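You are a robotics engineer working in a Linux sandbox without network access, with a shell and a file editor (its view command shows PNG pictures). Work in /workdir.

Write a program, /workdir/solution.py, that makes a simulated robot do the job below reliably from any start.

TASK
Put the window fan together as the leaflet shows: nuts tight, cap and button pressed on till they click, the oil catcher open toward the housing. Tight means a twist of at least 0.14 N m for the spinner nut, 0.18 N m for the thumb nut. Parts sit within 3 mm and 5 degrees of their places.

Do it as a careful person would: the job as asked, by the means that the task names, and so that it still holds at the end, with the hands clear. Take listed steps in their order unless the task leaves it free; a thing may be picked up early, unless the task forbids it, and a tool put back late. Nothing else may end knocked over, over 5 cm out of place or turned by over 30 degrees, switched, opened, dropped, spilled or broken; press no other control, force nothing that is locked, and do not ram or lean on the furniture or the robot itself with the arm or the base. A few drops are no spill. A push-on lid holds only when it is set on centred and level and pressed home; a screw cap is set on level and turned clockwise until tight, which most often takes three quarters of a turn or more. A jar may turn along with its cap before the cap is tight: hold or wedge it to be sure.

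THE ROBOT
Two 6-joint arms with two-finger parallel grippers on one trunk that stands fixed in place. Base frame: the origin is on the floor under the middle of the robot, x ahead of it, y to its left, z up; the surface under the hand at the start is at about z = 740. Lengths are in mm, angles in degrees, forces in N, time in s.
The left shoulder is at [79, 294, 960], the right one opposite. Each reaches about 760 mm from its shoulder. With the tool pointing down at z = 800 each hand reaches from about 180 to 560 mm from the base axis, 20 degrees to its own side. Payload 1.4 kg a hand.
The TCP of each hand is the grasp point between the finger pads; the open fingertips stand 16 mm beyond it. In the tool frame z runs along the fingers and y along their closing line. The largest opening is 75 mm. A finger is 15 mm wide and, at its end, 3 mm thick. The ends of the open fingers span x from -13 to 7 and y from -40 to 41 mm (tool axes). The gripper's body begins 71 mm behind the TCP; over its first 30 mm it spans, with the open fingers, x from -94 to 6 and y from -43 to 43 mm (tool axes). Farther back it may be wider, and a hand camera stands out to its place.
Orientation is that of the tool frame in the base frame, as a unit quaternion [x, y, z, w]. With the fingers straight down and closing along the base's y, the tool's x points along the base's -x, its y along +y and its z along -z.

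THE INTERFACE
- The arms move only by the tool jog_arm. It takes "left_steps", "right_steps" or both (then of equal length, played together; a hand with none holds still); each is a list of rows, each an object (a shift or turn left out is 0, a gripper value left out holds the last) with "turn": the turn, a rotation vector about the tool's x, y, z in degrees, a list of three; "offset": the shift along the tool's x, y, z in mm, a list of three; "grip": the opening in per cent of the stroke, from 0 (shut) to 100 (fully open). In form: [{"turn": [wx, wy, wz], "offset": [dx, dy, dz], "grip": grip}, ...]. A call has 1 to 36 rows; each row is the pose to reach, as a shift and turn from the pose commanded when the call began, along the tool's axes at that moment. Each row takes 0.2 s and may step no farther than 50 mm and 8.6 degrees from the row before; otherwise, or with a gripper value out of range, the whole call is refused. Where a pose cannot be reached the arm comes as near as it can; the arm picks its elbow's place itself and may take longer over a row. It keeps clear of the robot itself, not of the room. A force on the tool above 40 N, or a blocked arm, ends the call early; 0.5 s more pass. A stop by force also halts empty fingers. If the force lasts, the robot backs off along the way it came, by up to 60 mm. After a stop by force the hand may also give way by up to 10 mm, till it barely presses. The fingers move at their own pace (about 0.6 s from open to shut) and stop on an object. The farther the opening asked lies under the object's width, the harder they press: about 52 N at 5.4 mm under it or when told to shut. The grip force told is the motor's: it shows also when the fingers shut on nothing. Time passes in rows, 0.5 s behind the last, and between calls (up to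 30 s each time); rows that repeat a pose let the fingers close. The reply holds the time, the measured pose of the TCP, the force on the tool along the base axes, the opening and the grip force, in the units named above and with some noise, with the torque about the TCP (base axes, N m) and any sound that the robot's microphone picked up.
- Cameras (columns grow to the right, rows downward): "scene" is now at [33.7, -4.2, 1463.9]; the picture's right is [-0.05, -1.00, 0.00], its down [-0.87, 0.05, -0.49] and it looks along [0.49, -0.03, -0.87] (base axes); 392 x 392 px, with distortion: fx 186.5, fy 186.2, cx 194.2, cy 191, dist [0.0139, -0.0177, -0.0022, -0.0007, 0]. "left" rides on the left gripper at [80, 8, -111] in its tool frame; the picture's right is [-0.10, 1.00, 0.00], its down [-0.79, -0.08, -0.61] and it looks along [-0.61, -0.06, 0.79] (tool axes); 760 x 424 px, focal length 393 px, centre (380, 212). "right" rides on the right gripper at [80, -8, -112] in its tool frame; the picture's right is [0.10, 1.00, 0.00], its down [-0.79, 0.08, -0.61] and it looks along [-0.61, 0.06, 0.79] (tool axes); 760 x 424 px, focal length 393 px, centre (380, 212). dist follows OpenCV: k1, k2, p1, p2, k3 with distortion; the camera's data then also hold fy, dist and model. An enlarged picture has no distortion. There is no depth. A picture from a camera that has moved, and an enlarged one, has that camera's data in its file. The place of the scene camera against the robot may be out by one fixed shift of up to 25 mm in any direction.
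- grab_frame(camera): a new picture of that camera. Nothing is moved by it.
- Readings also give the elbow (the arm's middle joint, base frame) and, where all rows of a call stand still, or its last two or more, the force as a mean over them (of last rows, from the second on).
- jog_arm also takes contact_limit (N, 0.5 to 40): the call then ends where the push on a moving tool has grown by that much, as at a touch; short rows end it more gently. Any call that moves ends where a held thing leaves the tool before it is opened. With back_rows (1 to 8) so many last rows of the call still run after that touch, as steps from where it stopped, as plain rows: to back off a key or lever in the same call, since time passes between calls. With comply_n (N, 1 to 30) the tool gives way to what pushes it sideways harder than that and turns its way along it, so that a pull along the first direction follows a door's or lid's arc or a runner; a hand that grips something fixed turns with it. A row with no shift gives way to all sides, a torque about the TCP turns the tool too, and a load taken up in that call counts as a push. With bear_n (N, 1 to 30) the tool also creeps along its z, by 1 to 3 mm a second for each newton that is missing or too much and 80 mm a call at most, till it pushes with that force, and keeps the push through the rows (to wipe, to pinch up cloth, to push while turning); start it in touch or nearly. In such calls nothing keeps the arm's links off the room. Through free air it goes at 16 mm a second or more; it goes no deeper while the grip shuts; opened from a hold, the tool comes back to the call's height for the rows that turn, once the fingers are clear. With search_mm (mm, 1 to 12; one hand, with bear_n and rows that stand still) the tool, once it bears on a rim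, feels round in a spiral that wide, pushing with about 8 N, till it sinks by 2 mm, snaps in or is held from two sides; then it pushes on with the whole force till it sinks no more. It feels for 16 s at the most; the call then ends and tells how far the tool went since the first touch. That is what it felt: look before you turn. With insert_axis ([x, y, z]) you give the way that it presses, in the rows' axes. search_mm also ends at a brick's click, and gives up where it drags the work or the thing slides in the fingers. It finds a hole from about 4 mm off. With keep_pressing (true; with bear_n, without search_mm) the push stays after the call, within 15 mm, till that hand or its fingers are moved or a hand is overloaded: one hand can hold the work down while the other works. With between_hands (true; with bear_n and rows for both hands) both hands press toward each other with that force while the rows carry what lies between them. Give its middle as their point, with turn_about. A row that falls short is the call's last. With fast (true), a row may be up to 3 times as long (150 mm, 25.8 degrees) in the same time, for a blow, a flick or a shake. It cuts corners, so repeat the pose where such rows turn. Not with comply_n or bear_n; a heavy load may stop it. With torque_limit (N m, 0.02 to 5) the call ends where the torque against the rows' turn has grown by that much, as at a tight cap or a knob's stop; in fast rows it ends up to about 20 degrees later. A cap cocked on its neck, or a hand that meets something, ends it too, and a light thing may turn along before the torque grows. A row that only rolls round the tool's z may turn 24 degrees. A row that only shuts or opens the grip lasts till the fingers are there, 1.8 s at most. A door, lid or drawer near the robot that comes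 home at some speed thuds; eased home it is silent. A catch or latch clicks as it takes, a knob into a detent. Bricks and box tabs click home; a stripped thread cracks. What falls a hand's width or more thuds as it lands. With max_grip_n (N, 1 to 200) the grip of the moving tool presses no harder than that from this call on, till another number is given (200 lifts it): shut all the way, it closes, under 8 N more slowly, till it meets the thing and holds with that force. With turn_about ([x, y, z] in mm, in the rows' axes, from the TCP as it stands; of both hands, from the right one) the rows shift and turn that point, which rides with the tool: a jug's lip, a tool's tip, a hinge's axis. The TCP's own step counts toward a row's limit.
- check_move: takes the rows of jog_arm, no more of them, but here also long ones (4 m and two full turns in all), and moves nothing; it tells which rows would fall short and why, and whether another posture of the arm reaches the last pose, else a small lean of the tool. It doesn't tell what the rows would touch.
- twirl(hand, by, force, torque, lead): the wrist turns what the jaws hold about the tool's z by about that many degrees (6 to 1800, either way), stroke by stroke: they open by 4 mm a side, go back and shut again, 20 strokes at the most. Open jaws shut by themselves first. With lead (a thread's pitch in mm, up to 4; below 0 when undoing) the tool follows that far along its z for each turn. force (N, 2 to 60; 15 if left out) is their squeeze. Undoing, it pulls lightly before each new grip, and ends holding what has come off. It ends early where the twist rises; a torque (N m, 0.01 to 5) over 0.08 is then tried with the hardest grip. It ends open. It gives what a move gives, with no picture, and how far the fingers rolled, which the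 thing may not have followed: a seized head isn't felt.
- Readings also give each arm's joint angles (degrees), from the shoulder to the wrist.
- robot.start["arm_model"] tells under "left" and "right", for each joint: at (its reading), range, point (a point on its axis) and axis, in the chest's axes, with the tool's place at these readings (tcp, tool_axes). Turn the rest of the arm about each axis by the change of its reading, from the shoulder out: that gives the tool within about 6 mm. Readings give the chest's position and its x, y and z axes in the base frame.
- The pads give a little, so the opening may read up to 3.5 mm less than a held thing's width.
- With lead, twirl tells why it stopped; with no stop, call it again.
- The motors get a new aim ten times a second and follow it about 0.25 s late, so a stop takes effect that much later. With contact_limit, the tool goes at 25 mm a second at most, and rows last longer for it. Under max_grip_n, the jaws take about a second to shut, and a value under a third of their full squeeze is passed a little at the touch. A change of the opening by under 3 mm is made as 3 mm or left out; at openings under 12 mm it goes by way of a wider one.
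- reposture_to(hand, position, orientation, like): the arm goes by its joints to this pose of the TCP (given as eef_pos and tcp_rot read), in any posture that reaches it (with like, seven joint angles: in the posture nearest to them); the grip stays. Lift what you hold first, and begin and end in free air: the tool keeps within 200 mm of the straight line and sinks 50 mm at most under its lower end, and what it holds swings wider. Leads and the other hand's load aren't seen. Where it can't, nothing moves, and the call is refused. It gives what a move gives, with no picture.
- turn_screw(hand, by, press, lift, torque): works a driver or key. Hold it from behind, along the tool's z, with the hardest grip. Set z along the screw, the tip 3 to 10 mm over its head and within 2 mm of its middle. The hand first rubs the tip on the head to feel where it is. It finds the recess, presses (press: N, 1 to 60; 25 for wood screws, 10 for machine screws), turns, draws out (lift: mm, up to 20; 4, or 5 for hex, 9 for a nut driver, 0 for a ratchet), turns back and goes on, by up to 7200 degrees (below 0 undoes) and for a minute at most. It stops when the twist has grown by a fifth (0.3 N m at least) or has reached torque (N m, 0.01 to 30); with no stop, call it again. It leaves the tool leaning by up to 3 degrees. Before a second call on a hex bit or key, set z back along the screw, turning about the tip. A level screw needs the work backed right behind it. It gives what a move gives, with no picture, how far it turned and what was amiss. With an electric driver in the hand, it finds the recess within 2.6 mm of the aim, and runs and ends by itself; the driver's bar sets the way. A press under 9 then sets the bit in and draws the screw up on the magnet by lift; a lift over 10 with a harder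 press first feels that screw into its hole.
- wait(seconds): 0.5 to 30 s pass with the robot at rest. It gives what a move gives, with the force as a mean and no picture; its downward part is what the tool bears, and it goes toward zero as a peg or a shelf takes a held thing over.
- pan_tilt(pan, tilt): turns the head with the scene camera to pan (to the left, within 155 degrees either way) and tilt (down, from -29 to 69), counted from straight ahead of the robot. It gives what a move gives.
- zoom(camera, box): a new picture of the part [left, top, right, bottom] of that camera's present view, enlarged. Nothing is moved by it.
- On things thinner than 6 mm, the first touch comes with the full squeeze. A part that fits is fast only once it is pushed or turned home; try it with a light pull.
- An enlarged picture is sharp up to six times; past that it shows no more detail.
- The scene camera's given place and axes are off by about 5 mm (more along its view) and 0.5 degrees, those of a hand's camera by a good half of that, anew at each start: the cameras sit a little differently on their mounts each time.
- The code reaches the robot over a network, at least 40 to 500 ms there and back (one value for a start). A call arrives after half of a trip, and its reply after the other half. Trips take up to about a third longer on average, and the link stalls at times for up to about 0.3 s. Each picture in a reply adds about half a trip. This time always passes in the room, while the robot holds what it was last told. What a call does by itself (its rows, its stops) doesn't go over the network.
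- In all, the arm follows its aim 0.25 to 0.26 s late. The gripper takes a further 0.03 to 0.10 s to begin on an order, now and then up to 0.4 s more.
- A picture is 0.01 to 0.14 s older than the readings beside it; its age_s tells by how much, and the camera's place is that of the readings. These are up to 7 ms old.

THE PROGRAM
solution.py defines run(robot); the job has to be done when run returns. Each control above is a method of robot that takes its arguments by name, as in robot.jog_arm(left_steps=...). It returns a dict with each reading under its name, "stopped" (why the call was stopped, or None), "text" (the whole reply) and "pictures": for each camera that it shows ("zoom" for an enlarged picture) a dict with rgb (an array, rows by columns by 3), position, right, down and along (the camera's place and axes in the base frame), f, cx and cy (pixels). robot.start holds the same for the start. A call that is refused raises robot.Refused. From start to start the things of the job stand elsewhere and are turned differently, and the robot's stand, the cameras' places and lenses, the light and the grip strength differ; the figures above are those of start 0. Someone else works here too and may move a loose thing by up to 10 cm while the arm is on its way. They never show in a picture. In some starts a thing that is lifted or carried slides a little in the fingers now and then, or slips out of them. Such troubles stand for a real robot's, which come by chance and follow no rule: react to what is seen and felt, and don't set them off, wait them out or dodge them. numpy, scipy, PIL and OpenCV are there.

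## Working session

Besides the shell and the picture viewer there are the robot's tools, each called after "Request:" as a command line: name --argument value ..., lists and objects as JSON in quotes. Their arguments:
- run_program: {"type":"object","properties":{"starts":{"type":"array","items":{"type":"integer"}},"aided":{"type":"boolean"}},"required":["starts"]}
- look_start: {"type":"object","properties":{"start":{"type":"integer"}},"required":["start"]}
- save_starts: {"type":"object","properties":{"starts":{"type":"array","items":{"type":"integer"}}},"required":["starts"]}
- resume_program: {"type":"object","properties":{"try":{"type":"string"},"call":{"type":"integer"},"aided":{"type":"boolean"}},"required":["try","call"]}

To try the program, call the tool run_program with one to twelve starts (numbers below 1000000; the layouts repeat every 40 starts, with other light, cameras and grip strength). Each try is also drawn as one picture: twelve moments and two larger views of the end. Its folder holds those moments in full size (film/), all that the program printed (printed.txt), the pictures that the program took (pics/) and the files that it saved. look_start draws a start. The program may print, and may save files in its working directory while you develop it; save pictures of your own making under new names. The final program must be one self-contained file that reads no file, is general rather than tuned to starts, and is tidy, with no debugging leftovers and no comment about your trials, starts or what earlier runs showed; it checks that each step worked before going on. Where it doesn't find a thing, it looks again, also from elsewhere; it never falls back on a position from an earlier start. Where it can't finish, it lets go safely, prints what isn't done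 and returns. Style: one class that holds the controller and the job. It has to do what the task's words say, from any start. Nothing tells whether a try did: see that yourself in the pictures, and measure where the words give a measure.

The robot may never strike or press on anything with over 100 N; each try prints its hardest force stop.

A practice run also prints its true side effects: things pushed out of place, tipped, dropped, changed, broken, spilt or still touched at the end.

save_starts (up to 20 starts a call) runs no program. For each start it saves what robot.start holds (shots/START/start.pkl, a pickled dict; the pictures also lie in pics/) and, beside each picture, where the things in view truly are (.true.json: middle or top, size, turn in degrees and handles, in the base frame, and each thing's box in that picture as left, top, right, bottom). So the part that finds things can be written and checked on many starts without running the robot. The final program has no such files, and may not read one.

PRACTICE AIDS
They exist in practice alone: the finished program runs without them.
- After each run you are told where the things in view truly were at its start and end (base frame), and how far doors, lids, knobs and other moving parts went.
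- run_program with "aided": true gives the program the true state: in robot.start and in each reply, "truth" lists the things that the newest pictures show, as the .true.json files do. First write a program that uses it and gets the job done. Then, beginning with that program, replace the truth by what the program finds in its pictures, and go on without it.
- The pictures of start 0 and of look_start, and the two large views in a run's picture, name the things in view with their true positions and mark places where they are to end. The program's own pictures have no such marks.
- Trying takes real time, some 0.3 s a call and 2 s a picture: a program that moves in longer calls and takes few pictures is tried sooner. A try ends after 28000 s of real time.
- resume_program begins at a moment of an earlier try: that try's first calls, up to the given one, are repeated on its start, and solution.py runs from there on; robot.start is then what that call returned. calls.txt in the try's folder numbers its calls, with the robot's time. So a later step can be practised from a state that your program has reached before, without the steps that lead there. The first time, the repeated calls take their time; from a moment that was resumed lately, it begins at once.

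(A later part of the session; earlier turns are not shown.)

```bash
cd /workdir; cat src/f_look.py
```

```text
    # ------------------------------------------------------------ looking

    def zoom(self, name, whole, point, radius):
        """An enlarged picture of what lies within `radius` of a point; `whole` tells how that camera sees."""
        half = whole.size / whole.size[1] * np.clip(radius * pixels_per_mm(whole, point), whole.size[1] / 12, whole.size[1] / 2)
        if half[1] > 0.45 * whole.size[1]:
            return self.call("grab_frame", camera=name)["pictures"][name]
        middle = np.clip(project(whole, point), half, whole.size - half)
        return self.call("zoom", camera=name, box=np.r_[middle - half, middle + half].tolist())["pictures"]["zoom"]

    def scene_view(self, point, radius):
        view, whole = new_view(self.zoom("scene", self.overview, point, radius), self.scene), self.overview
        pixels = grid(*(range(5, size - 5, 6) for size in view.size))[None]
        gain = (sample(cv2.blur(view.rgb, (5, 5)), pixels) + 1) / (sample(whole.rgb, (pixels - view.centre) * whole.f / view.f + whole.centre) + 1)
        view.table = whole.table * np.median(gain[0], 0)
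        return view

    def hand_view(self, arm, point=UP, radius=1e4):
        camera = Record(pose=arm.tool @ true_mount(arm.hand, arm.errors))
        return new_view(self.zoom(arm.hand, new_view(self.robot.start["pictures"][arm.hand], camera), point, radius), camera)

    def screens(self, *without):
        """All that may hide an edge."""
        grippers = [Record(shape=gripper_shape(round(arm.held.width if arm.held else arm.opening)), pose=arm.tool) for arm in self.arms]
        return grippers + self.obstacles(*without, *self.fixtures, *self.boards)

    def fan(self, without):
        """The housing and the parts that are on it."""
        return self.obstacles(without, *self.boards, *self.fixtures, *(part for part in self.parts if not part.placed))

    def levels(self, part, point, radius):
        """The heights of the surfaces all round a point."""
        heights = np.arange(TABLE + 130, TABLE - 1, -1.0)
        probes = circle(radius, 0, 12) + point * (1, 1, 0)
        gaps = clearance(shifts((probes[:, None] + heights[:, None] * UP).reshape(-1, 3)), np.zeros((1, 4)), self.boards + self.fan(part))
        return heights[(gaps.reshape(len(probes), -1) < 0.5).argmax(1)]

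    def rests(self, part, point, eye):
        """The poses in which a part may lie where a point is seen from the eye, each with how far it may lean."""
        flat = {level for level in {*self.levels(part, point, part.radius + 30), *self.levels(part, point, 3)}
                if level in self.levels(part, at_height(eye, point, level + part.middle[2]), 5)} or {TABLE}
        for boss in (carry(board.pose, WASHER_REST) for board in self.boards if part.name == "red washer"):
            flat = {boss[2]} if np.linalg.norm(at_height(eye, point, boss[2]) - boss) < 15 else flat
        ground = self.levels(part, point, part.radius + 6)
        downhill = -unit((ground == BOARD_TOP) @ circle(1, 0, 12))
        for lying, lean in rest_turns(part):
            leaning = 0.01 < abs(lying[2, 2]) < 0.999
            if leaning and (TABLE not in ground or unit(lying[:2, 2]) @ downhill[:2] < 0.6):
                continue
            for level in {TABLE} if leaning else flat:
                middle = at_height(eye, point, level - carry(lying, part.body - part.middle)[:, 2].min())
                yield pose(middle) @ lying @ pose(-part.middle), lean

    def locate(self, view, part, rests, reach, tries):
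        """Tries some poses of a part, shifted by up to `reach`, on a view; gives the best guess."""
        screens, moves, guesses = self.screens(part), flat_moves(reach, reach / 6), []
        for T, lean in rests:
            move, score = best_move(view, Record(shape=part.shape, pose=T), moves, reach / 8, screens)
            spread = (reach, reach, 0.01 if part is self.housing else 1.5, lean, lean, 10)
            guesses.append((score, guess(part.shape, move @ T, spread, pose(carry(move @ T, part.middle)))))
        ranked = [option for _, option in sorted(guesses, key=lambda g: -g[0])]
        leans = [round(option.pose[2, 2], 3) for option in ranked]
        guesses = [option for k, option in enumerate(ranked) if k < tries or leans.index(leans[k]) == k]
        for option in guesses:
            fit([view], [option], np.array([5, 3, 2, 1.3, 1.1]) * (1.5 if part.band else 1), screens)
            if not part.band:
                outside = clearance(option.pose[None], np.pad(part.middle + part.face, ((0, 0), (0, 1))), self.fan(part))[0] > -4
                option.match *= outside * min(1.0, option.seen / (0.65 * traced(view, option)[3].sum() + 1))
        guesses.sort(key=lambda g: -max(g.support, 1) * g.match * (1.0 if g.pose[2, 2] > 0.99 else 0.9))
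        if view.size[0] > 400: D("  options", *[f"{angle(g.pose[:3, 2], UP):.0f}/{heading(g.pose[:3, 2]):.0f}:{g.support:.0f},{g.match:.2f}" for g in guesses[:3]], level=2)  #D
        return guesses[0]

    def survey(self):
        """Seeks the housing and the loose parts with the scene camera. What isn't found is left without a pose."""
        wanted = [part for part in self.parts if not part.placed]
        self.park()
        self.overview = new_view(self.call("grab_frame", camera="scene")["pictures"]["scene"], self.scene)
        bare = project(self.overview, grid(range(220, 330, 10), range(-450, 450, 10), (TABLE,)))
        self.overview.table = np.median(sample(self.overview.rgb, bare[None])[0], 0)
        tiles = [self.scene_view(np.r_[xy, BOARD_TOP], 0.272 * carry(inverse(self.scene.pose), np.r_[xy, BOARD_TOP])[2]) for xy in TILES]
        self.chart = table_chart(tiles)
        for part in wanted:
            self.forget(part)
        if self.housing.pose is None or not self.watch_housing():
            self.find_housing(tiles)
        if not self.boards:
            self.calibrate_scene()
            self.chart = table_chart(tiles)
        for part in sorted(wanted, key=lambda p: -p.radius):
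            self.find(part, tiles, self.chart)

    @staticmethod
    def forget(part, doubt=False):
        """Drops a part's pose; with `doubt`, what is seen there is less likely to be taken for the part again."""
        if part.pose is not None:
            part.last, part.pose, part.sure = part.pose @ pose(part.middle), None, False
            part.doubts += [part.last[:3, 3]] * doubt

    def odds(self, part, point):
        """How likely a part is to lie at a point, whatever shows there."""
        ahead, aside, _ = carry(inverse(self.fixtures[-1].pose), point) if self.boards else UP
        stayed = part.last is not None and np.linalg.norm(point - part.last[:3, 3]) < 15
        doubts = sum(np.linalg.norm(point - doubt) < 30 for doubt in part.doubts) + (ahead > 165 or abs(aside) > 480 or point[0] < 200)
        return (1.5 if stayed else 1.0) * 0.3 ** doubts

    def right_way_round(self, part, T):
        """Which side of a square part is its top: the upper one or, if it has toppled off a board, the outer one."""
        if part.last is not None:
            return like(part, T, part.last)
        places = [carry(inverse(board.home), T[:3, 3])[:2] for board in self.boards]
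        outward = min((place - place.clip(-BOARD_HALF, BOARD_HALF) for place in places), key=np.linalg.norm)
        return max((T @ turn(z=a) for a in range(0, 360, 90)), key=lambda option: -option[:3, 1] @ np.r_[unit(outward), 3])

    def find(self, part, tiles, chart):
        """Seeks a part on some views and the chart made of them."""
        taken, best, T = covered(chart, self.obstacles(*self.boards, self.fixtures[0])), 0.0, None
        spots = list(likely_spots(chart, part, taken, 2 if part.band else 4))
        if part.last is not None:
            last = at_height(chart.eye, part.last[:3, 3], CHART_CORNER[2])
            spots = [last, *(spot for spot in spots if np.linalg.norm(spot - last) > 0.4 * min(part.radius, 30))]
        for spot in spots:
            view = max(tiles, key=lambda tile: margin(tile, project(tile, spot)))
            found = self.locate(view, part, self.rests(part, spot, chart.eye), 15 if part.band else part.radius / 2, 3)
            face = carry(found.pose, part.middle + part.face)
            cells = chart_cells(chart, face).clip(0, np.subtract(CHART_SIZE, 1))
            colour = (likeness(hues(view, project(view, face)[None])[0], part.colour) * (1 - 0.7 * taken[tuple(cells.T)])).mean()
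            score = colour * found.match ** 2
            D("  spot", part.name, spot[:2], "match", found.match, "colour", colour, level=2)  #D
            if score > 0.1 and score * self.odds(part, face.mean(0)) > max(best, 0.04):
                best, T = score * self.odds(part, face.mean(0)), found.pose
        part.pose = self.right_way_round(part, T) if best and part.turns == 4 else T
        D("found", part.name, best, WHERE(part), level=2 - (best < 0.2))  #D

    def find_housing(self, tiles):
        self.set_housing(None)
        self.find(self.housing, tiles, self.chart)
        require(self.housing.pose is not None, "the housing isn't to be seen")
        view, housing = self.seek_flat(self.housing, 160, 10)
        if not self.boards:
            fit([view], [housing], (6, 4, 2), cameras=[self.scene])
        options = [guess(housing.shape, housing.pose @ turn(z=a), ON_TABLE) for a in range(0, 360, 90)]
        for option in options:
            fit([view], [option], (3, 2))
        self.set_housing(max(options, key=lambda g: g.support).pose)

    def views_of(self, arm, target, distances):
        """Tool poses in free air from which a hand's camera looks at a point, and the joint angles for them."""
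        mount, bearing, tools = true_mount(arm.hand, arm.errors), heading(target - arm_base(arm.hand)), []
        for yaw, tilt, lean, distance in grid(range(-90, 91, 30), (-20, 0, 20, 35), (-20, 0, 20), distances):
            T = tool_down(bearing + yaw, tilt) @ turn(x=lean)
            tools.append(pose(target - carry(T @ mount, distance * unit((0, -0.2, 1)))) @ T)
        tools = np.array(tools)
        joints, spare = self.reach(arm, tools)
        free = (spare > 14) & (joints[:, 2] > 42) & (clearance(tools, gripper_balls(STROKE), self.obstacles(), 40) > 38)
        return tools[free], joints[free]

    def look_at(self, part, distances):
        """Takes a hand's camera to where it has a free, slanting view of a part's face; gives that arm."""
        middle, options = carry(part.pose, part.middle), []
        for arm in self.arms:
            tools, joints = self.views_of(arm, middle, distances)
            sights = middle - (tools @ true_mount(arm.hand, arm.errors))[:, :3, 3]
            costs = (8 * self.hidden_share(arm, part, tools) + 6 * np.abs(np.abs(unit(sights) @ part.pose[:3, 2]) - 0.75)
                     + np.linalg.norm(sights, axis=1) / 100 + np.abs(joints[:, [0, 4, 5]]).sum(1) / 150)
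            options += [(cost, arm, tool) for cost, tool in zip(costs, tools)]
        require(options, "no hand's camera gets a view of it")
        _, arm, tool = min(options, key=lambda option: option[0])
        D("look", arm.hand, _, self.reach(arm, tool)[0].round())  #D
        self.make_way(arm)
        self.travel(arm, tool, STROKE)
        return arm

    def search(self, part):
        """Seeks a part with the scene camera, then with the hands' cameras: where it last was and behind the housing."""
        self.survey()
        places = [self.housing.pose[:3, 3] + (150, aside, 0) for aside in (90, -90)]
        for place in places if part.last is None else [np.r_[part.last[:2, 3], BOARD_TOP], *places]:
            if part.pose is None:
                part.pose = pose(place)
                try:
                    view = self.hand_view(self.look_at(part, (300, 380)))
                finally:
                    part.pose = None
                bare = project(view, self.chart.points[likeness(self.chart.hues, TABLE_COLOUR) > 0.5][::50])
                view.table = np.median(sample(view.rgb, np.r_[bare[margin(view, bare) > 0], [view.centre]][None])[0], 0)
                self.find(part, [view], table_chart([view]))
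        if part.pose is None:
            part.doubts.clear()
            raise RuntimeError("it isn't to be seen")

    def inspect(self, arm, part):
        """Looks closely at a lying part with a hand's camera, and a little wider if it doesn't show."""
        middle = carry(part.pose, part.middle)
        sight = unit(middle - (arm.tool @ true_mount(arm.hand, arm.errors))[:3, 3])

        def telling(T):
            """The catcher's open side can't be told from its back at a glancing angle."""
            return part.turns != 4 or abs(T[:3, 2] @ sight) > 0.45

        for reach in (8, 24):
            view = self.hand_view(arm, middle, reach + (37 if part.name == "fan wheel" else 1.5 * part.radius + 6))
            if part.band:
                found = self.locate(view, part, [(move @ part.pose, 3.0) for move in flat_moves(reach, reach)], reach / 2, 9)
            else:
                tipped = [(about(middle, turn(*tilt)) @ part.pose, 10.0) for tilt in circle(18, 0, 6)]
                rests = [rest for rest in (*tipped, *self.rests(part, middle, self.chart.eye)) if telling(rest[0])]
                found = self.locate(view, part, [(part.pose, 3.0 if telling(part.pose) else 0.2), *rests], reach, 60)
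            free = guess(part.shape, found.pose, (5, 5, 5, 10, 10, 10), pose(carry(found.pose, part.middle)))
            fit([view], [free], (3, 2, 2, 1.3, 1.1 * (1.5 if part.band else 1)), self.screens(part))
            D("  free", found.support, free.support, free.step.round(1), level=2)  #D
            found = free if free.support > 1.08 * found.support and telling(free.pose) else found
            SHOW(view, [found], "inspect")  #D
            if found.match > (0.82 if found.pose[2, 3] > TABLE + 90 and not part.band else 0.65):  # the guard is full of edges
                part.pose, part.sure = like(part, found.pose, part.pose), part.sure or telling(found.pose)
                D("inspect", part.name, found.match, WHERE(part))  #D
                return
            D("MISS", part.name, found.match)  #D
        self.forget(part, doubt=True)
        raise RuntimeError("it isn't where it was")

    @staticmethod
    def held_guesses(arm, tilts=()):
        """The held part as it is thought to sit, and slid or tilted in the fingers. A small one keeps its distance from the camera."""
        part, frame = arm.held, arm.tool @ pose(PAD_POINT) @ turn(y=-33)
        moves = [*shifts(on_axis(0, -3, -6, -9, 3)), *(frame @ turn(y=tilt) @ inverse(frame) for tilt in tilts)]
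        return [guess(part.shape, move @ part.pose, (4, 0.7, 4 if part.band else 0.1, 2, 10, 2), frame) for move in moves]

    def measure_grasp(self, arm):
        """Sees how a part sits in the fingers; tells whether it is still there."""
        part, options = arm.held, self.held_guesses(arm, (0, -12, 12, -26, 26))
        view, screens = self.hand_view(arm, carry(part.pose, part.middle), 1.3 * part.radius + 10), self.screens(part)
        slides = shifts(grid(range(-9, 10), (0,), range(-9, 10) if part.band else (0,)) @ options[0].frame[:3, :3].T)
        for option in options[-5:]:
            option.first = option.pose = best_move(view, option, slides, 0.7, screens)[0] @ option.pose
        found = likeliest(view, options, (4, 2.5, 1.5, 1, 0.7), screens)
        found = guess(part.shape, found.pose, (1, 0.7, 1, 2, 2, 2), found.frame)
        fit([view], [found], (0.6, 0.6), screens)
        SHOW(view, [found], "held")  #D
        D("held", part.name, found.match, to_six(inverse(found.frame) @ found.pose @ inverse(part.pose) @ found.frame), arm.opening)  #D
        if found.match > 0.5:
            part.pose, arm.grasp = found.pose, inverse(arm.tool) @ found.pose
        return found.match > 0.5

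    def sight_fan(self, arm, part, options):
        """Sees a part and the fan together. Gives the best of some guesses of the part, and its seat as this arm sees it or None."""
        middle, seat = carry(part.pose, part.middle), self.housing.pose @ part.seat
        mouth = carry(seat, part.middle * (part.turns == 4)) + UP * part.engage
        views = [self.hand_view(arm)] + [self.hand_view(arm, (mouth + middle) / 2, part.radius + 24) for _ in range(not part.band)]
        option = likeliest(views[-1], options, (4, 2.5, 1.5, 1), self.screens(part))
        things = [self.housing, *(other for other in self.parts if other.placed and other.turns == 2 and other is not part)]
        screens, fits = self.screens(part, *things), []
        for move in (np.eye(4), best_move(views[0], things[-1], flat_moves(12, 1.5), 1.5, [*screens, option])[0]):
            guesses = [guess(thing.shape, move @ thing.pose, (3, 3, 1, 0.2, 0.2, 1), pose(mouth)) for thing in things]
            fits.append([*guesses, guess(option.shape, option.pose, option.spread, option.frame)])
            fit(views, guesses, (5, 3), [*screens, option])
            fit(views, fits[-1], (2, 1.3, 1), screens)
        *guesses, found = max(fits, key=lambda guesses: sum(g.support for g in guesses) + 15 * (guesses is fits[0]))
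        base = guesses[-1 if part.name == "guard cap" else 0]
        for k, view in enumerate(views): SHOW(view, [found, *guesses], f"seat{k}")  #D
        D(" seat", *[x for g, t in zip(guesses, things) for x in (t.name[-5:], g.match, int(g.seen), to_six(pose(-mouth) @ g.pose @ inverse(t.pose) @ pose(mouth))[[0, 1, 2, 5]].round(1))], "part", found.match, to_six(inverse(found.frame) @ found.pose @ inverse(part.pose) @ found.frame).round(1))  #D
        base, thing = max(zip(guesses, things), key=lambda pair: pair[0].match + 0.25 * (pair[0] is base))
        if base.seen < 25:
            return found, seat
        return found, base.pose @ inverse(thing.pose) @ seat if base.match > 0.5 else None

    def seek_flat(self, thing, radius, reach):
        """Finds something that lies flat on the table within `reach` of where it is thought to be; gives view and guess."""
        view, screens = self.scene_view(carry(thing.pose, thing.middle), radius + reach), self.screens(thing)
        options = [Record(shape=thing.shape, pose=thing.pose @ turn(z=a)) for a in np.arange(-reach, reach + 1, 5) * 0.3]
        (move, _), option = max(((best_move(view, o, flat_moves(reach, 3), 2.5, screens), o) for o in options), key=lambda m: m[0][1])
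        found = guess(thing.shape, move @ option.pose, ON_TABLE)
        fit([view], [found], (7, 5, 3, 2), screens)
        SHOW(view, [found], "flat")  #D
        return view, found

    def board_spots(self):
        """About where the board on either side of the housing lies."""
        wood = likeness(self.chart.hues, BOARD_COLOUR)
        size = tuple(int(2 * half / CHART_STEP) for half in BOARD_HALF[::-1])
        score = 2 * cv2.blur(wood, size) - 1.2 * cv2.blur(wood, (size[0] + 20, size[1] + 20))
        for side in (1, -1):
            beside = np.abs(self.chart.points[..., 1] - self.housing.pose[1, 3] - 300 * side) < 130
            yield shift(*self.chart.points[beside][score[beside].argmax()][:2], TABLE)

    # ------------------------------------------------------------ calibrating

    def calibrate_scene(self):
        """Corrects the scene camera's height and lean by the housing and the boards, which lie flat on the table."""
        view, housing = self.seek_flat(self.housing, 160, 10)
        shape = add_box(new_shape(6.0), (*-BOARD_HALF, 0), (*BOARD_HALF, BOARD_TOP - TABLE), 1.0)
        views, boards = zip(*(self.seek_flat(Record(shape=shape, pose=T, middle=UP), 175, 45) for T in self.board_spots()))
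        fit([view, *views], [housing, *boards], (6, 4, 3, 2), cameras=[self.scene])
        self.housing.pose, self.boards = housing.pose, [Record(shape=shape, pose=board.pose, home=board.pose, middle=UP) for board in boards]
        leaflet = add_solid(new_shape(), corners((BOARD_HALF[0] + 10, -225, 0), (BOARD_HALF[0] + 150, 225, 330)))
        self.fixtures.append(Record(shape=leaflet, pose=between(boards[0].pose, boards[1].pose, 0.5)))
        D("scene", np.array([b.match for b in boards]), self.scene.step, housing.match, WHERE(self.housing, True))  #D

    def watch_housing(self, reach=10):
        """Finds the housing anew near where it was."""
        found = self.seek_flat(self.housing, 150, reach)[1]
        if found.match > 0.6:
            self.set_housing(found.pose)
        D("watch", found.match, WHERE(self.housing))  #D
        return found.match > 0.6

    def sees_housing(self, arm):
        """Whether a hand's camera shows the housing about where it is thought to be."""
        view, screens = self.hand_view(arm), self.screens(self.housing)
        move = best_move(view, self.housing, flat_moves(12, 2), 2, screens)[0]
        housing = guess(self.housing.shape, move @ self.housing.pose, (5, 5, 5, 1, 1, 1))
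        fit([view], [housing], (8, 5, 3, 2), screens)
        D("sees", housing.match, to_six(inverse(self.housing.pose) @ housing.pose).round(1))  #D
        return housing.match > 0.55

    def set_housing(self, T):
        self.housing.pose = T
        for part in self.parts:
            if part.placed:
                part.pose = None if T is None else T @ part.seat

    def calibrate_mount(self, arm):
        """Finds how the hand's camera sits by the outline of the open fingers."""
        arm.errors[12:] = 0
        view = self.hand_view(arm)
        view.camera = guess(None, view.camera.pose, ERROR_SPREAD[12:], view.camera.pose)
        fingers = guess(gripper_shape(STROKE, solid=False), arm.tool, [0.001] * 6)
        fit([view], [fingers], (9, 6, 4, 2, 1, 1), cameras=[view.camera])
        if fingers.match > 0.6:
            arm.errors[12:] = view.camera.step
        arm.mount = arm.errors[12:].copy(), np.array([0.6, 0.6, 0.6, 0.25, 0.25, 0.25] if fingers.match > 0.6 else ERROR_SPREAD[12:])
        D("mount", arm.hand, view.camera.step, fingers.match)  #D

    def viewpoint(self, arm, used):
        """A tool pose from which the hand's camera sees the housing, in a posture unlike those used; and that posture."""
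        for farthest in (310, 380, 450):
            tools, joints = self.views_of(arm, carry(self.housing.pose, UP * HOUSING_TOP), range(240, farthest + 1, 70))
            if len(tools) > 12:
                break
        require(len(tools), "a hand's camera gets no view of the housing")
        apart = np.linalg.norm((joints[:, None] - (used or [joints.mean(0)])) / (1, 1, 1.5, 1, 0.7, 2), axis=2).min(1)
        choice = apart.argmax() if used else apart.argmin()
        return tools[choice], joints[choice]

    def sight_housing(self, arm):
        """Notes where the hand's camera truly is, by its view of the housing."""
        view, screens = self.hand_view(arm), self.screens(self.housing)[:2]
        eye, span = view.camera.pose, np.linspace(-1, 1, 25) * (12 if len(arm.sightings) < 3 else 4)
        moves = np.array([eye @ turn(*angles) @ inverse(eye) for angles in grid(span, span, span[6:19:3])])
        options = [Record(shape=self.housing.shape, pose=pose(eye[:3, :3] @ offset) @ self.housing.pose)
                   for offset in 1.5 * span[-1] * np.r_[on_axis(0, -1, 1), circle(1, 0, 4)]]
        options = [guess(o.shape, best_move(view, o, moves, span[-1] / 4, screens)[0] @ o.pose, (15, 15, 15, 4, 4, 4)) for o in options]
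        housing = likeliest(view, options, (12, 9, 6, 4, 2, 1.5), screens)
        SHOW(view, [housing], "cal")  #D
        D("  sight", arm.hand, arm.links, "match", housing.match, housing.seen, to_six(inverse(self.housing.pose) @ housing.pose), level=2)  #D
        if housing.match > 0.7:
            frame, noise = pose(housing.pose[:3, 3]), np.linalg.inv(housing.information) + np.diag(SIGHTING_NOISE ** 2)
            arm.sightings.append(Record(bent=arm.links + sag(arm.hand, arm.links), seen=inverse(eye) @ frame,
                                        truly=self.housing.pose @ inverse(housing.pose) @ frame,
                                        weights=np.linalg.inv(np.linalg.cholesky(noise))))
            self.fit_errors(arm)

    def calibrate_arm(self, arm, count):
        """Looks at the housing from one posture after another, till the arm's errors are fitted to `count` sightings."""
        self.make_way(arm)
        before, used = (self.housing.pose, list(arm.sightings), arm.errors), [sighting.bent for sighting in arm.sightings]
        while len(arm.sightings) < count and len(used) < count + 3:
            tool, joints = self.viewpoint(arm, used)
            used.append(joints)
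            self.travel(arm, tool, STROKE)
            self.sight_housing(arm)
        self.park()
        if not self.watch_housing() or np.linalg.norm((self.housing.pose - before[0])[:3, 3]) > 3:
            arm.sightings, arm.errors = before[1:]
            raise RuntimeError("the housing isn't where it was")
        require(len(arm.sightings) >= 4, "a hand's camera doesn't find the housing")

    def fit_errors(self, arm):
        def misses(errors):
            mount, (fitted, spread) = true_mount(arm.hand, errors), arm.mount
            at_start = true_tool(arm.hand, arm.first, errors)[:3, 3] - arm_frames(arm.hand, arm.first)[-1][:3, 3]
            pads = inverse(mount)[:3, 3] - inverse(true_mount(arm.hand, np.r_[errors[:12], fitted]))[:3, 3]
            rows = [s.weights @ to_six(inverse(s.truly) @ true_tool(arm.hand, s.bent, errors) @ mount @ s.seen) for s in arm.sightings]
            rows = [row / (1 + row @ row / 40) ** 0.25 for row in rows]
            return np.concatenate([(errors - USUAL_ERRORS) / ERROR_SPREAD, at_start / 10, 2 * pads / spread[:3],
                                   (errors[15:] - fitted[3:]) / spread[3:], *rows])

        result = least_squares(misses, arm.errors, x_scale=ERROR_SPREAD, method="lm", max_nfev=120)
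        arm.errors = result.x
        arm.tool = self.tool_at(arm, arm.links)
        D("  errors", arm.errors, "chi", np.sqrt((result.fun[27:] ** 2).mean()), level=2)  #D
```

```bash
cd /workdir; cat src/e_arm.py; cat src/g_plan.py
```

```text
# ---------------------------------------------------------------- the controller and the job

PARKED = np.array([60.0, -12.0, 92.0, 82.0, 0.0, 0.0])
ON_TABLE = (30, 30, 0.01, 0.01, 0.01, 5)
NO_LOAD, BEARING = np.zeros(6), np.array([0, 0, -1.5, 0, 0, 0])
FULL_LEAD = FRICTION_LAG + BACKLASH
HOVER = 35
SEATED = 3.5
ATTEMPTS = 6
TIGHTER = 0.25
SIGHTING_NOISE = np.array([0.6, 0.6, 0.5, 0.1, 0.1, 0.12])


def require(condition, trouble):
    if not condition:
        raise RuntimeError(trouble)


def push(force, twist=0.0):
    """A load: a force (N) and a torque about the upright (N m)."""
    return np.r_[force, twist * UP]


class FanAssembly:
    """Finds the parts, calibrates the arms on the housing and puts the fan together."""

    def __init__(self, robot):
        self.robot = robot
        self.arms = [Record(hand=hand, errors=USUAL_ERRORS.copy(), sightings=[], links=np.zeros(6), lead=np.zeros(6),
                            bias=np.zeros(6), strain=np.zeros(6), aim_known=True, held=None, grasp=None) for hand in SIDE]
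        self.clicks, self.fan_lost = 0, False
        self.read(robot.start)
        for arm in self.arms:
            arm.aim, arm.planned, arm.first = arm.reading, arm.links, arm.links
        self.housing, self.parts, self.boards = fan_housing(), fan_parts(), []
        trunk = add_solid(new_shape(), np.concatenate([corners((-200, -430, 700), (x, 430, z)) for x, z in ((180, 870), (168, 888))]))
        self.fixtures = [Record(pose=np.eye(4), shape=add_solid(trunk, corners((-200, -60, 875), (60, 60, 1500))))]
        self.scene = self.overview = self.chart = None
        self.head_turns = itertools.cycle(((0, 60), (0, 50), (15, 60), (-15, 60), (0, 68)))

    # ------------------------------------------------------------ talking to the robot

    def call(self, control, **arguments):
        reply = getattr(self.robot, control)(**arguments)
        self.read(reply)
        return reply

    def read(self, reply):
        self.clicks += bool(re.search(r"heard:.*(snap|click)", reply["text"]))
        for arm in self.arms:
            if arm.hand + "_eef_pos" in reply:
                arm.reading = pose(reply[arm.hand + "_eef_pos"], Rotation.from_quat(reply[arm.hand + "_tcp_rot"]).as_matrix())
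                arm.joints = arm_joints(arm.hand, arm.reading)[0]
                arm.links = np.clip(arm.links, arm.joints - BACKLASH, arm.joints + BACKLASH)
                arm.opening, arm.posture = reply[arm.hand + "_grip_width"], list(reply[arm.hand + "_joint angles"])
                arm.tool, arm.twist = self.tool_at(arm, arm.links), reply[arm.hand + "_wrist_torque"][2]
                if arm.held:
                    arm.held.pose = arm.tool @ arm.grasp

    # ------------------------------------------------------------ moving

    @staticmethod
    def tool_at(arm, links):
        return true_tool(arm.hand, links + sag(arm.hand, links), arm.errors)

    @staticmethod
    def reach(arm, tools):
        """The joint angles for true tool poses, sag aside, and how many degrees they keep from their limits."""
        joints, spare = arm_joints(arm.hand, inverse(base_error(arm.hand, arm.errors)) @ tools)
        joints = joints - arm.errors[:6]
        return joints, np.minimum(spare + 3, np.minimum(joints - JOINT_LOW, JOINT_HIGH - joints).min(-1))

    def links_for(self, arm, tool, elbow=38):
        """The links' angles for a tool pose. A stretched arm sways, so the elbow stays bent and the tool leans out a little more."""
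        joints = self.reach(arm, tool)[0]
        links = joints - sag(arm.hand, joints)
        if links[2] < elbow:
            links += (elbow - links[2]) * np.array([0, -0.5, 1, -0.5, 0, 0])
            miss = carry(tool, PAD_POINT) - carry(self.tool_at(arm, links), PAD_POINT)
            rates = np.radians(1000 * self.levers(arm, links)[[0, 1, 3], :3])
            links[[0, 1, 3]] += np.linalg.lstsq(rates.T, miss * 20 / max(20, np.linalg.norm(miss)), rcond=0.05)[0]
        return np.clip(links, JOINT_LOW + 1 - arm.errors[:6].clip(max=0), JOINT_HIGH - 1 - arm.errors[:6].clip(0))

    def rest(self, arm):
        """Has the arm aim at where it stands: after a stop, the pose that it was last told isn't known."""
        arm.aim, arm.planned = arm.reading, arm.links
        arm.lead, arm.bias, arm.strain = np.zeros((3, 6))
        try:
            self.call("reposture_to", hand=arm.hand, position=arm.aim[:3, 3].tolist(), like=arm.posture,
                      orientation=Rotation.from_matrix(arm.aim[:3, :3]).as_quat().tolist())
            arm.aim_known = True
        except self.robot.Refused:
            arm.aim_known = False

    def drive(self, arm, commands, opening=None, **options):
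        """Commands one set of joint angles after another; tells whether they were played without a stop by twist."""
        poses, stride = [arm.aim], 2 if "fast" in options else 1
        for joints in commands:
            last, T = poses[-1], arm_frames(arm.hand, np.clip(joints, JOINT_LOW + (0, 0, 11, 0, 0, 0), JOINT_HIGH))[-1]
            step = to_six(inverse(last) @ T)
            count = 1 + int(max(np.linalg.norm(step[:3]) / 45, np.linalg.norm(step[3:]) / 6.5) / stride)
            poses += [between(last, T, (k + 1) / count) for k in range(count)]
        for batch in np.array_split(poses[1:], 1 + (len(poses) - 2) * stride // 24):
            steps = [to_six(inverse(arm.aim) @ T) for T in batch]
            rows = [{"offset": step[:3].tolist(), "turn": step[3:].tolist()} for step in steps]
            if opening is not None:
                rows[0]["grip"] = float(np.clip(100 * opening / STROKE, 0, 100))
            reply = self.call("jog_arm", **{arm.hand + "_steps": rows}, **options)
            arm.aim = arm.aim @ from_six(steps[-1])
            if "robot's body" in reply["text"]:
                self.fixtures[0].pose = shift(6, 0, 4) @ self.fixtures[0].pose
            if reply["stopped"] or "out of reach" in reply["text"]:
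                for each in self.arms:
                    self.rest(each)
                require("torque_limit" in options and reply["stopped"], "the arm was stopped on its way")
                return False
        if not arm.aim_known:
            self.rest(arm)
        return True

    @staticmethod
    def levers(arm, links):
        frames = arm_frames(arm.hand, links + arm.errors[:6])
        return jacobian(frames, carry(frames[-1], PAD_POINT))

    def strains(self, arm, links):
        """Turns a load that the fingertips put on something into how far the joints' aims must run ahead."""
        return SERVO_GIVE[:, None] * self.levers(arm, links)

    def follow(self, arm, path, load=NO_LOAD, opening=None, **options):
        """Leads the links along a path, ahead of their friction, and ends up putting a load on what the tool touches."""
        strain, commands = self.strains(arm, path[-1]) @ (load + push(UP * (arm.held.weight if arm.held else 0))), []
        for links, part in zip(path, np.linspace(0, 1, len(path) + 1)[1:]):
            arm.lead = np.clip(arm.lead + 5 * (links - arm.planned), -FULL_LEAD, FULL_LEAD)
            arm.planned = links
            commands.append(links + arm.lead + arm.bias + arm.strain + part * (strain - arm.strain))
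        moved = np.ptp([arm.links, *path], axis=0) > 0.8
        arm.links, arm.strain = np.where(moved, path[-1] - 30 * arm.lead, arm.links), strain
        return self.drive(arm, commands + commands[-1:], opening, **options)

    def move(self, arm, goal, load=NO_LOAD, pace=8.0, opening=None):
        """Takes the tool along a straight line, by `pace` mm a row."""
        start = self.tool_at(arm, arm.planned)
        step = to_six(inverse(start) @ goal)
        count = 2 + int(max(np.linalg.norm(step[:3]) / pace, np.linalg.norm(step[3:]) / 5.5))
        self.follow(arm, [self.links_for(arm, between(start, goal, (k + 1) / count)) for k in range(count)], load, opening)

    def trim(self, arm):
        """Shifts the aims of the joints against what they fell short by, for the tool's further way down."""
        miss = arm.planned - arm.links
        idle = np.abs(self.links_for(arm, shift(z=-4) @ arm.tool) - arm.links) < np.abs(miss)
        turn_back = idle & (miss * arm.lead < 0) & (np.abs(miss) > 0.12)
        arm.lead = np.where(turn_back, np.sign(miss) * FULL_LEAD, arm.lead)
        arm.bias = (arm.bias + 0.6 * miss * ~turn_back).clip(-3, 3)

    def settle(self, arm, goal, across, upright, points=PAD_POINT):
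        """Takes the tool to a pose in free air, till some points that ride on it are no farther off than so many mm."""
        for _ in range(5):
            miss = carry(arm.tool, points) - carry(goal, points)
            if np.linalg.norm(miss / (across, across, upright), axis=-1).max() < 1:
                return
            self.move(arm, goal, pace=5)
            self.trim(arm)
            D("  settle", (carry(arm.tool, PAD_POINT) - carry(goal, PAD_POINT)).round(1), arm.planned - arm.links, level=2)  #D
        require(np.linalg.norm(carry(arm.tool, PAD_POINT) - carry(goal, PAD_POINT)) < upright + 6, "the hand doesn't get to its place")

    def grip(self, arm, opening, squeeze=200):
        self.drive(arm, [arm.planned + arm.lead + arm.bias + arm.strain] * 3, opening, max_grip_n=squeeze)

    def obstacles(self, *without):
        things = [self.housing, *self.boards, *self.parts, *self.fixtures]
        return [thing for thing in things if thing.pose is not None and not any(thing is other for other in without)]

    @staticmethod
    def balls(arm):
        if not arm.held:
            return gripper_balls(arm.opening)
        points = carry(arm.grasp, arm.held.body[::1 + len(arm.held.body) // 160 | 1])
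        return np.r_[gripper_balls(arm.opening), np.c_[points, np.ones(len(points))]]

    def ways_up(self, arm, tool):
        """Ever higher ways off a tool pose, each as the links' angles at its corners; far out, they also draw the arm in."""
        inward = (arm_base(arm.hand) - tool[:3, 3]) * (1, 1, 0)
        pull = unit(inward) * np.clip(np.linalg.norm(inward) - 400, 0, 130)
        for offsets in ([], [30 * UP], [70 * UP], [40 * UP, 80 * UP + pull], [120 * UP], [70 * UP, 120 * UP + pull], [90 * UP, 180 * UP + pull]):
            yield [self.links_for(arm, pose(offset) @ tool, 38 if offset[2] < 75 else 45) for offset in offsets]

    def route(self, arm, goal):
        """A path to a far pose that rises at either end as much as the things on the way ask for."""
        start, things, balls = self.tool_at(arm, arm.planned), self.obstacles(arm.held), self.balls(arm)
        gaps = clearance(np.array([start, goal]), balls, things, 30) - 3
        ups, downs, best = list(self.ways_up(arm, start)), list(self.ways_up(arm, goal)), (-np.inf, None)
        for up, down in sorted(itertools.product(range(len(ups)), repeat=2), key=sum):
            stops = [arm.planned, *ups[up], *downs[down][::-1], self.links_for(arm, goal)]
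            path = np.concatenate([np.linspace(p, q, 2 + int(np.abs((q - p) / (2.5, 2.5, 3, 4, 4, 5)).max()))[1:]
                                   for p, q in zip(stops, stops[1:])])
            bend = sag(arm.hand, path.mean(0))
            tools = np.array([true_tool(arm.hand, links + bend, arm.errors) for links in path])
            apart = np.linalg.norm(tools[:, None, :2, 3] - (start[:2, 3], goal[:2, 3]), axis=2)
            spare = (clearance(tools, balls, things, 26) - (gaps + 0.3 * apart).min(1).clip(max=25)).min()
            if spare > best[0] + 1:
                best = spare, path
            if spare > -1:
                break
        if best[0] < -2: D("TIGHT travel", best[0], gaps)  #D
        return best[1]

    def travel(self, arm, goal, opening=None):
        """Takes the tool to a far pose; the fingers move halfway, where they are clear of all things."""
        arm.bias, path = np.zeros(6), self.route(arm, goal)
        if opening is not None and abs(opening - arm.opening) > 3 and len(path) > 1:
            self.follow(arm, path[:len(path) // 2])
            path = path[len(path) // 2:]
        self.follow(arm, path, opening=opening)
        if path[-5:, 2].min() < 43:
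            self.call("wait", seconds=1.5)

    def park(self, *arms):
        for arm in arms or self.arms:
            parked = PARKED * (SIDE[arm.hand], 1, 1, 1, 1, 1)
            if np.abs(arm.planned - parked).max() > 3:
                self.travel(arm, self.tool_at(arm, parked))

    def make_way(self, arm):
        self.park(*(other for other in self.arms if other is not arm))

    # ------------------------------------------------------------ choosing grasps

    def awkwardness(self, arm, tools, opening, things, rise):
        """A cost for each tool pose, reached from `rise` above: it grows with lean, and near joint limits and things."""
        shape, tools = tools.shape[:-2], tools.reshape(-1, 4, 4)
        cost = np.full(len(tools), np.inf)
        keep = np.flatnonzero((tools[:, 2, 2] < -0.45) & (np.abs(tools[:, 2, 1]) < 0.55))
        low = tools[keep]
        high = shifts(rise * way_off(low)) @ low
        joints, spare = self.reach(arm, low)
        spare, across = np.minimum(spare, self.reach(arm, high)[1]), (-SIDE[arm.hand] * joints[:, 0] - 45).clip(0)
        keep, low, high, spare, across = (a[spare > 6] for a in (keep, low, high, spare, across))
        gap = clearance(low, gripper_balls(opening), things, 5.0)
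        keep, low, high, spare, across, gap = (a[gap > 0.8] for a in (keep, low, high, spare, across, gap))
        gap = np.minimum(gap, clearance(high, gripper_balls(opening), self.fixtures, 5.0)).clip(0.01)
        lean = np.degrees(np.arccos(-low[:, 2, 2].clip(-1, 1)))
        cost[keep] = (lean / 30) ** 2 + lean / 60 + 8 * np.abs(low[:, 2, 1]) + 12 / spare + 3 / gap + across / 20
        return cost.reshape(shape)

    def hidden_share(self, arm, part, tools):
        """How much of a lying part other things hide from a hand's camera, for some tool poses."""
        eyes = (tools @ true_mount(arm.hand, arm.errors))[:, :3, 3]
        frames = [(thing.shape, inverse(thing.pose)) for thing in self.obstacles(part, *self.boards, *self.fixtures)]
        return np.mean([np.any([hidden(shape, carry(T, point), carry(T, eyes)) for shape, T in frames], 0)
                        for point in carry(part.pose, part.middle) + circle(part.radius, 0, 6)], 0)

    def station(self, part, T, seated=False):
        """For a pose of a part: what each way of holding it costs there, by arm, and the tool pose that does so."""
        tools, things = T @ grasps_of(part), [*self.obstacles(part), Record(shape=part.shape, pose=T)]
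        opening, rise = (part.width + 8, part.engage + 22) if seated else (part.width + 12, HOVER)
        # A loose part may fall the last bit onto its seat, and beside a thin one the fingers may brush the ground.
        slack = shift(z=5 if seated and not part.fastening else 1.5 * (part.middle[2] < 3))
        cost = np.array([self.awkwardness(arm, slack @ tools, opening, things, rise) for arm in self.arms])
        cost += 0.12 * (part.grips[:, 2] - part.grips[:, 2].min())[:, None, None, None]
        if T is part.pose and not part.band:
            for arm, costs in zip(self.arms, cost):
                costs[np.isfinite(costs)] += 8 * self.hidden_share(arm, part, shift(z=HOVER) @ tools[np.isfinite(costs)])
        if seated and isinstance(part.fastening, float):
            cost = np.mean([np.roll(cost, k, 3) for k in range(7)], 0)
        best = cost.argmin(3)[:, :, :, None]
        return Record(cost=np.take_along_axis(cost, best, 3) * (2 if seated and part.fastening else 1), seated=seated,
                      tools=np.take_along_axis(tools[None], best[..., None, None], 3))

    def free_spots(self, part):
        """Where a part may be put down: one place near it and one that both arms reach."""
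        spots, size = [], np.linalg.norm(part.body[:, :2], axis=1).max()
        bare = cv2.blur(np.maximum(*(likeness(self.chart.hues, colour) for colour in (TABLE_COLOUR, BOARD_COLOUR))), (41, 41))
        points = grid(range(230, 520, 30), range(-480, 481, 30), (BOARD_TOP + 6,))
        rim = np.r_[circle(size, 0), circle(size / 2, 0, 12), circle(0, 0, 1)]
        room = clearance(shifts(points + 100 * UP), np.c_[rim, np.zeros(len(rim))],
                         [Record(shape=t.shape, pose=shift(z=100) @ t.pose) for t in self.obstacles(part, *self.boards)], 70)
        for point, free in zip(points[room > 20], room[room > 20]):
            inside = max((BOARD_HALF - np.abs(carry(inverse(board.pose), point)[:2])).min() for board in self.boards)
            if inside > 45 or inside < -part.radius - 25 and bare[tuple(chart_cells(self.chart, point))] > 0.3:
                spots.append((np.r_[point[:2], BOARD_TOP if inside > 0 else TABLE], 70 - min(free, 1.5 * abs(inside))))
        def stretch(spot):
            return [max(0, abs(np.linalg.norm((spot - arm_base(hand))[:2]) - 330) - 50) for hand in SIDE]
        for trouble in (lambda spot: min(stretch(spot)) + 0.2 * np.linalg.norm(spot - part.pose[:3, 3]), lambda spot: max(stretch(spot))):
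            if spots:
                yield min(spots, key=lambda s: trouble(s[0]) + 2 * s[1])[0]

    def plan(self, part):
        """The next carry of a part: to its seat or, to take it anew, to a free spot. Gives the arm and both tool poses."""
        start, goal = self.station(part, part.pose), self.station(part, self.housing.pose @ part.seat, True)
        due = part is next(other for other in self.parts if not other.done)
        best, stations = ((start.cost + goal.cost).min() if due else np.inf, goal), []
        yaws = np.array([turn(z=a) for a in range(0, 360, 45)])
        flat, on_side = yaws[:{2: 4, 4: 8}.get(part.turns, 1)], [] if part.band else yaws @ turn(x=-90)
        first, second = (on_side, flat @ turn(x=180 * (part.pose[2, 2] < 0))) if part.turns == 4 else (flat, on_side)
        for lyings, good in ((first, 11), (second, 40)):
            if best[0] < good:
                break
            for spot, lying in itertools.product(self.free_spots(part), lyings):
                middle = spot - UP * carry(lying, part.body - part.middle)[:, 2].min()
                stations.append(self.station(part, pose(middle) @ lying @ pose(-part.middle)))
            drops = [self.leaning(station) for station in stations] if not part.band else stations
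            rest = np.array([(station.cost + goal.cost).min() for station in stations])
            rest = [min(own, *((station.cost + drop.cost).min() + other for drop, other in zip(drops, rest)))
                    for station, own in zip(stations, rest)]
            best = min([best, *(((start.cost + drop.cost).min() + own, drop) for drop, own in zip(drops, rest))], key=lambda b: b[0])
        D("plan", part.name, best[0], "direct", (start.cost + goal.cost).min(), "pick", start.cost.min(), "place", goal.cost.min(), best[1].seated)  #D
        if not np.isfinite(best[0]):
            self.forget(part, doubt=True)
            raise RuntimeError("no hand can take it as it lies")
        way = np.unravel_index((start.cost + best[1].cost).argmin(), start.cost.shape)
        D("  way", self.arms[way[0]].hand, part.grips[way[1]], way[2] * 5 - 180, self.reach(self.arms[way[0]], start.tools[way])[0].round(), self.reach(self.arms[way[0]], best[1].tools[way])[0].round())  #D
        return Record(arm=self.arms[way[0]], grasp=inverse(part.pose) @ start.tools[way], end=best[1].tools[way], seated=best[1].seated)

    @staticmethod
    def leaning(station):
        """The same station for a small part that may be let go leaning a little, and settles by itself."""
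        costs = np.array([np.roll(station.cost, k, 2) + abs(k) for k in range(-2, 3)])
        tools, best = np.array([np.roll(station.tools, k, 2) for k in range(-2, 3)]), costs.argmin(0)[None]
        return Record(cost=costs.min(0), tools=np.take_along_axis(tools, best[..., None, None], 0)[0], seated=False)

    def stroke_for(self, part):
        """The arm and the tool poses, 10 degrees apart, for a long clockwise stroke round a nut that is nearly home."""
        tools, best = (self.housing.pose @ part.seat @ grasps_of(part))[-1, 36:46, ::-1, 0], (-np.inf, None, None)
        for arm in self.arms:
            costs = self.awkwardness(arm, tools, part.width + 9, self.obstacles(part), 25)
            for ring, cost in zip(tools.reshape(-1, 36, 4, 4), costs.reshape(-1, 36)):
                for first, count in itertools.product(np.flatnonzero(np.isfinite(cost)), range(5, 23)):
                    run = np.arange(first, first + count) % 36
                    merit = -40 / count - cost[run].max()
                    if merit > best[0]:
                        best = merit, arm, ring[run]
        require(best[1], "no hand can turn it")
        return best[1:]
```

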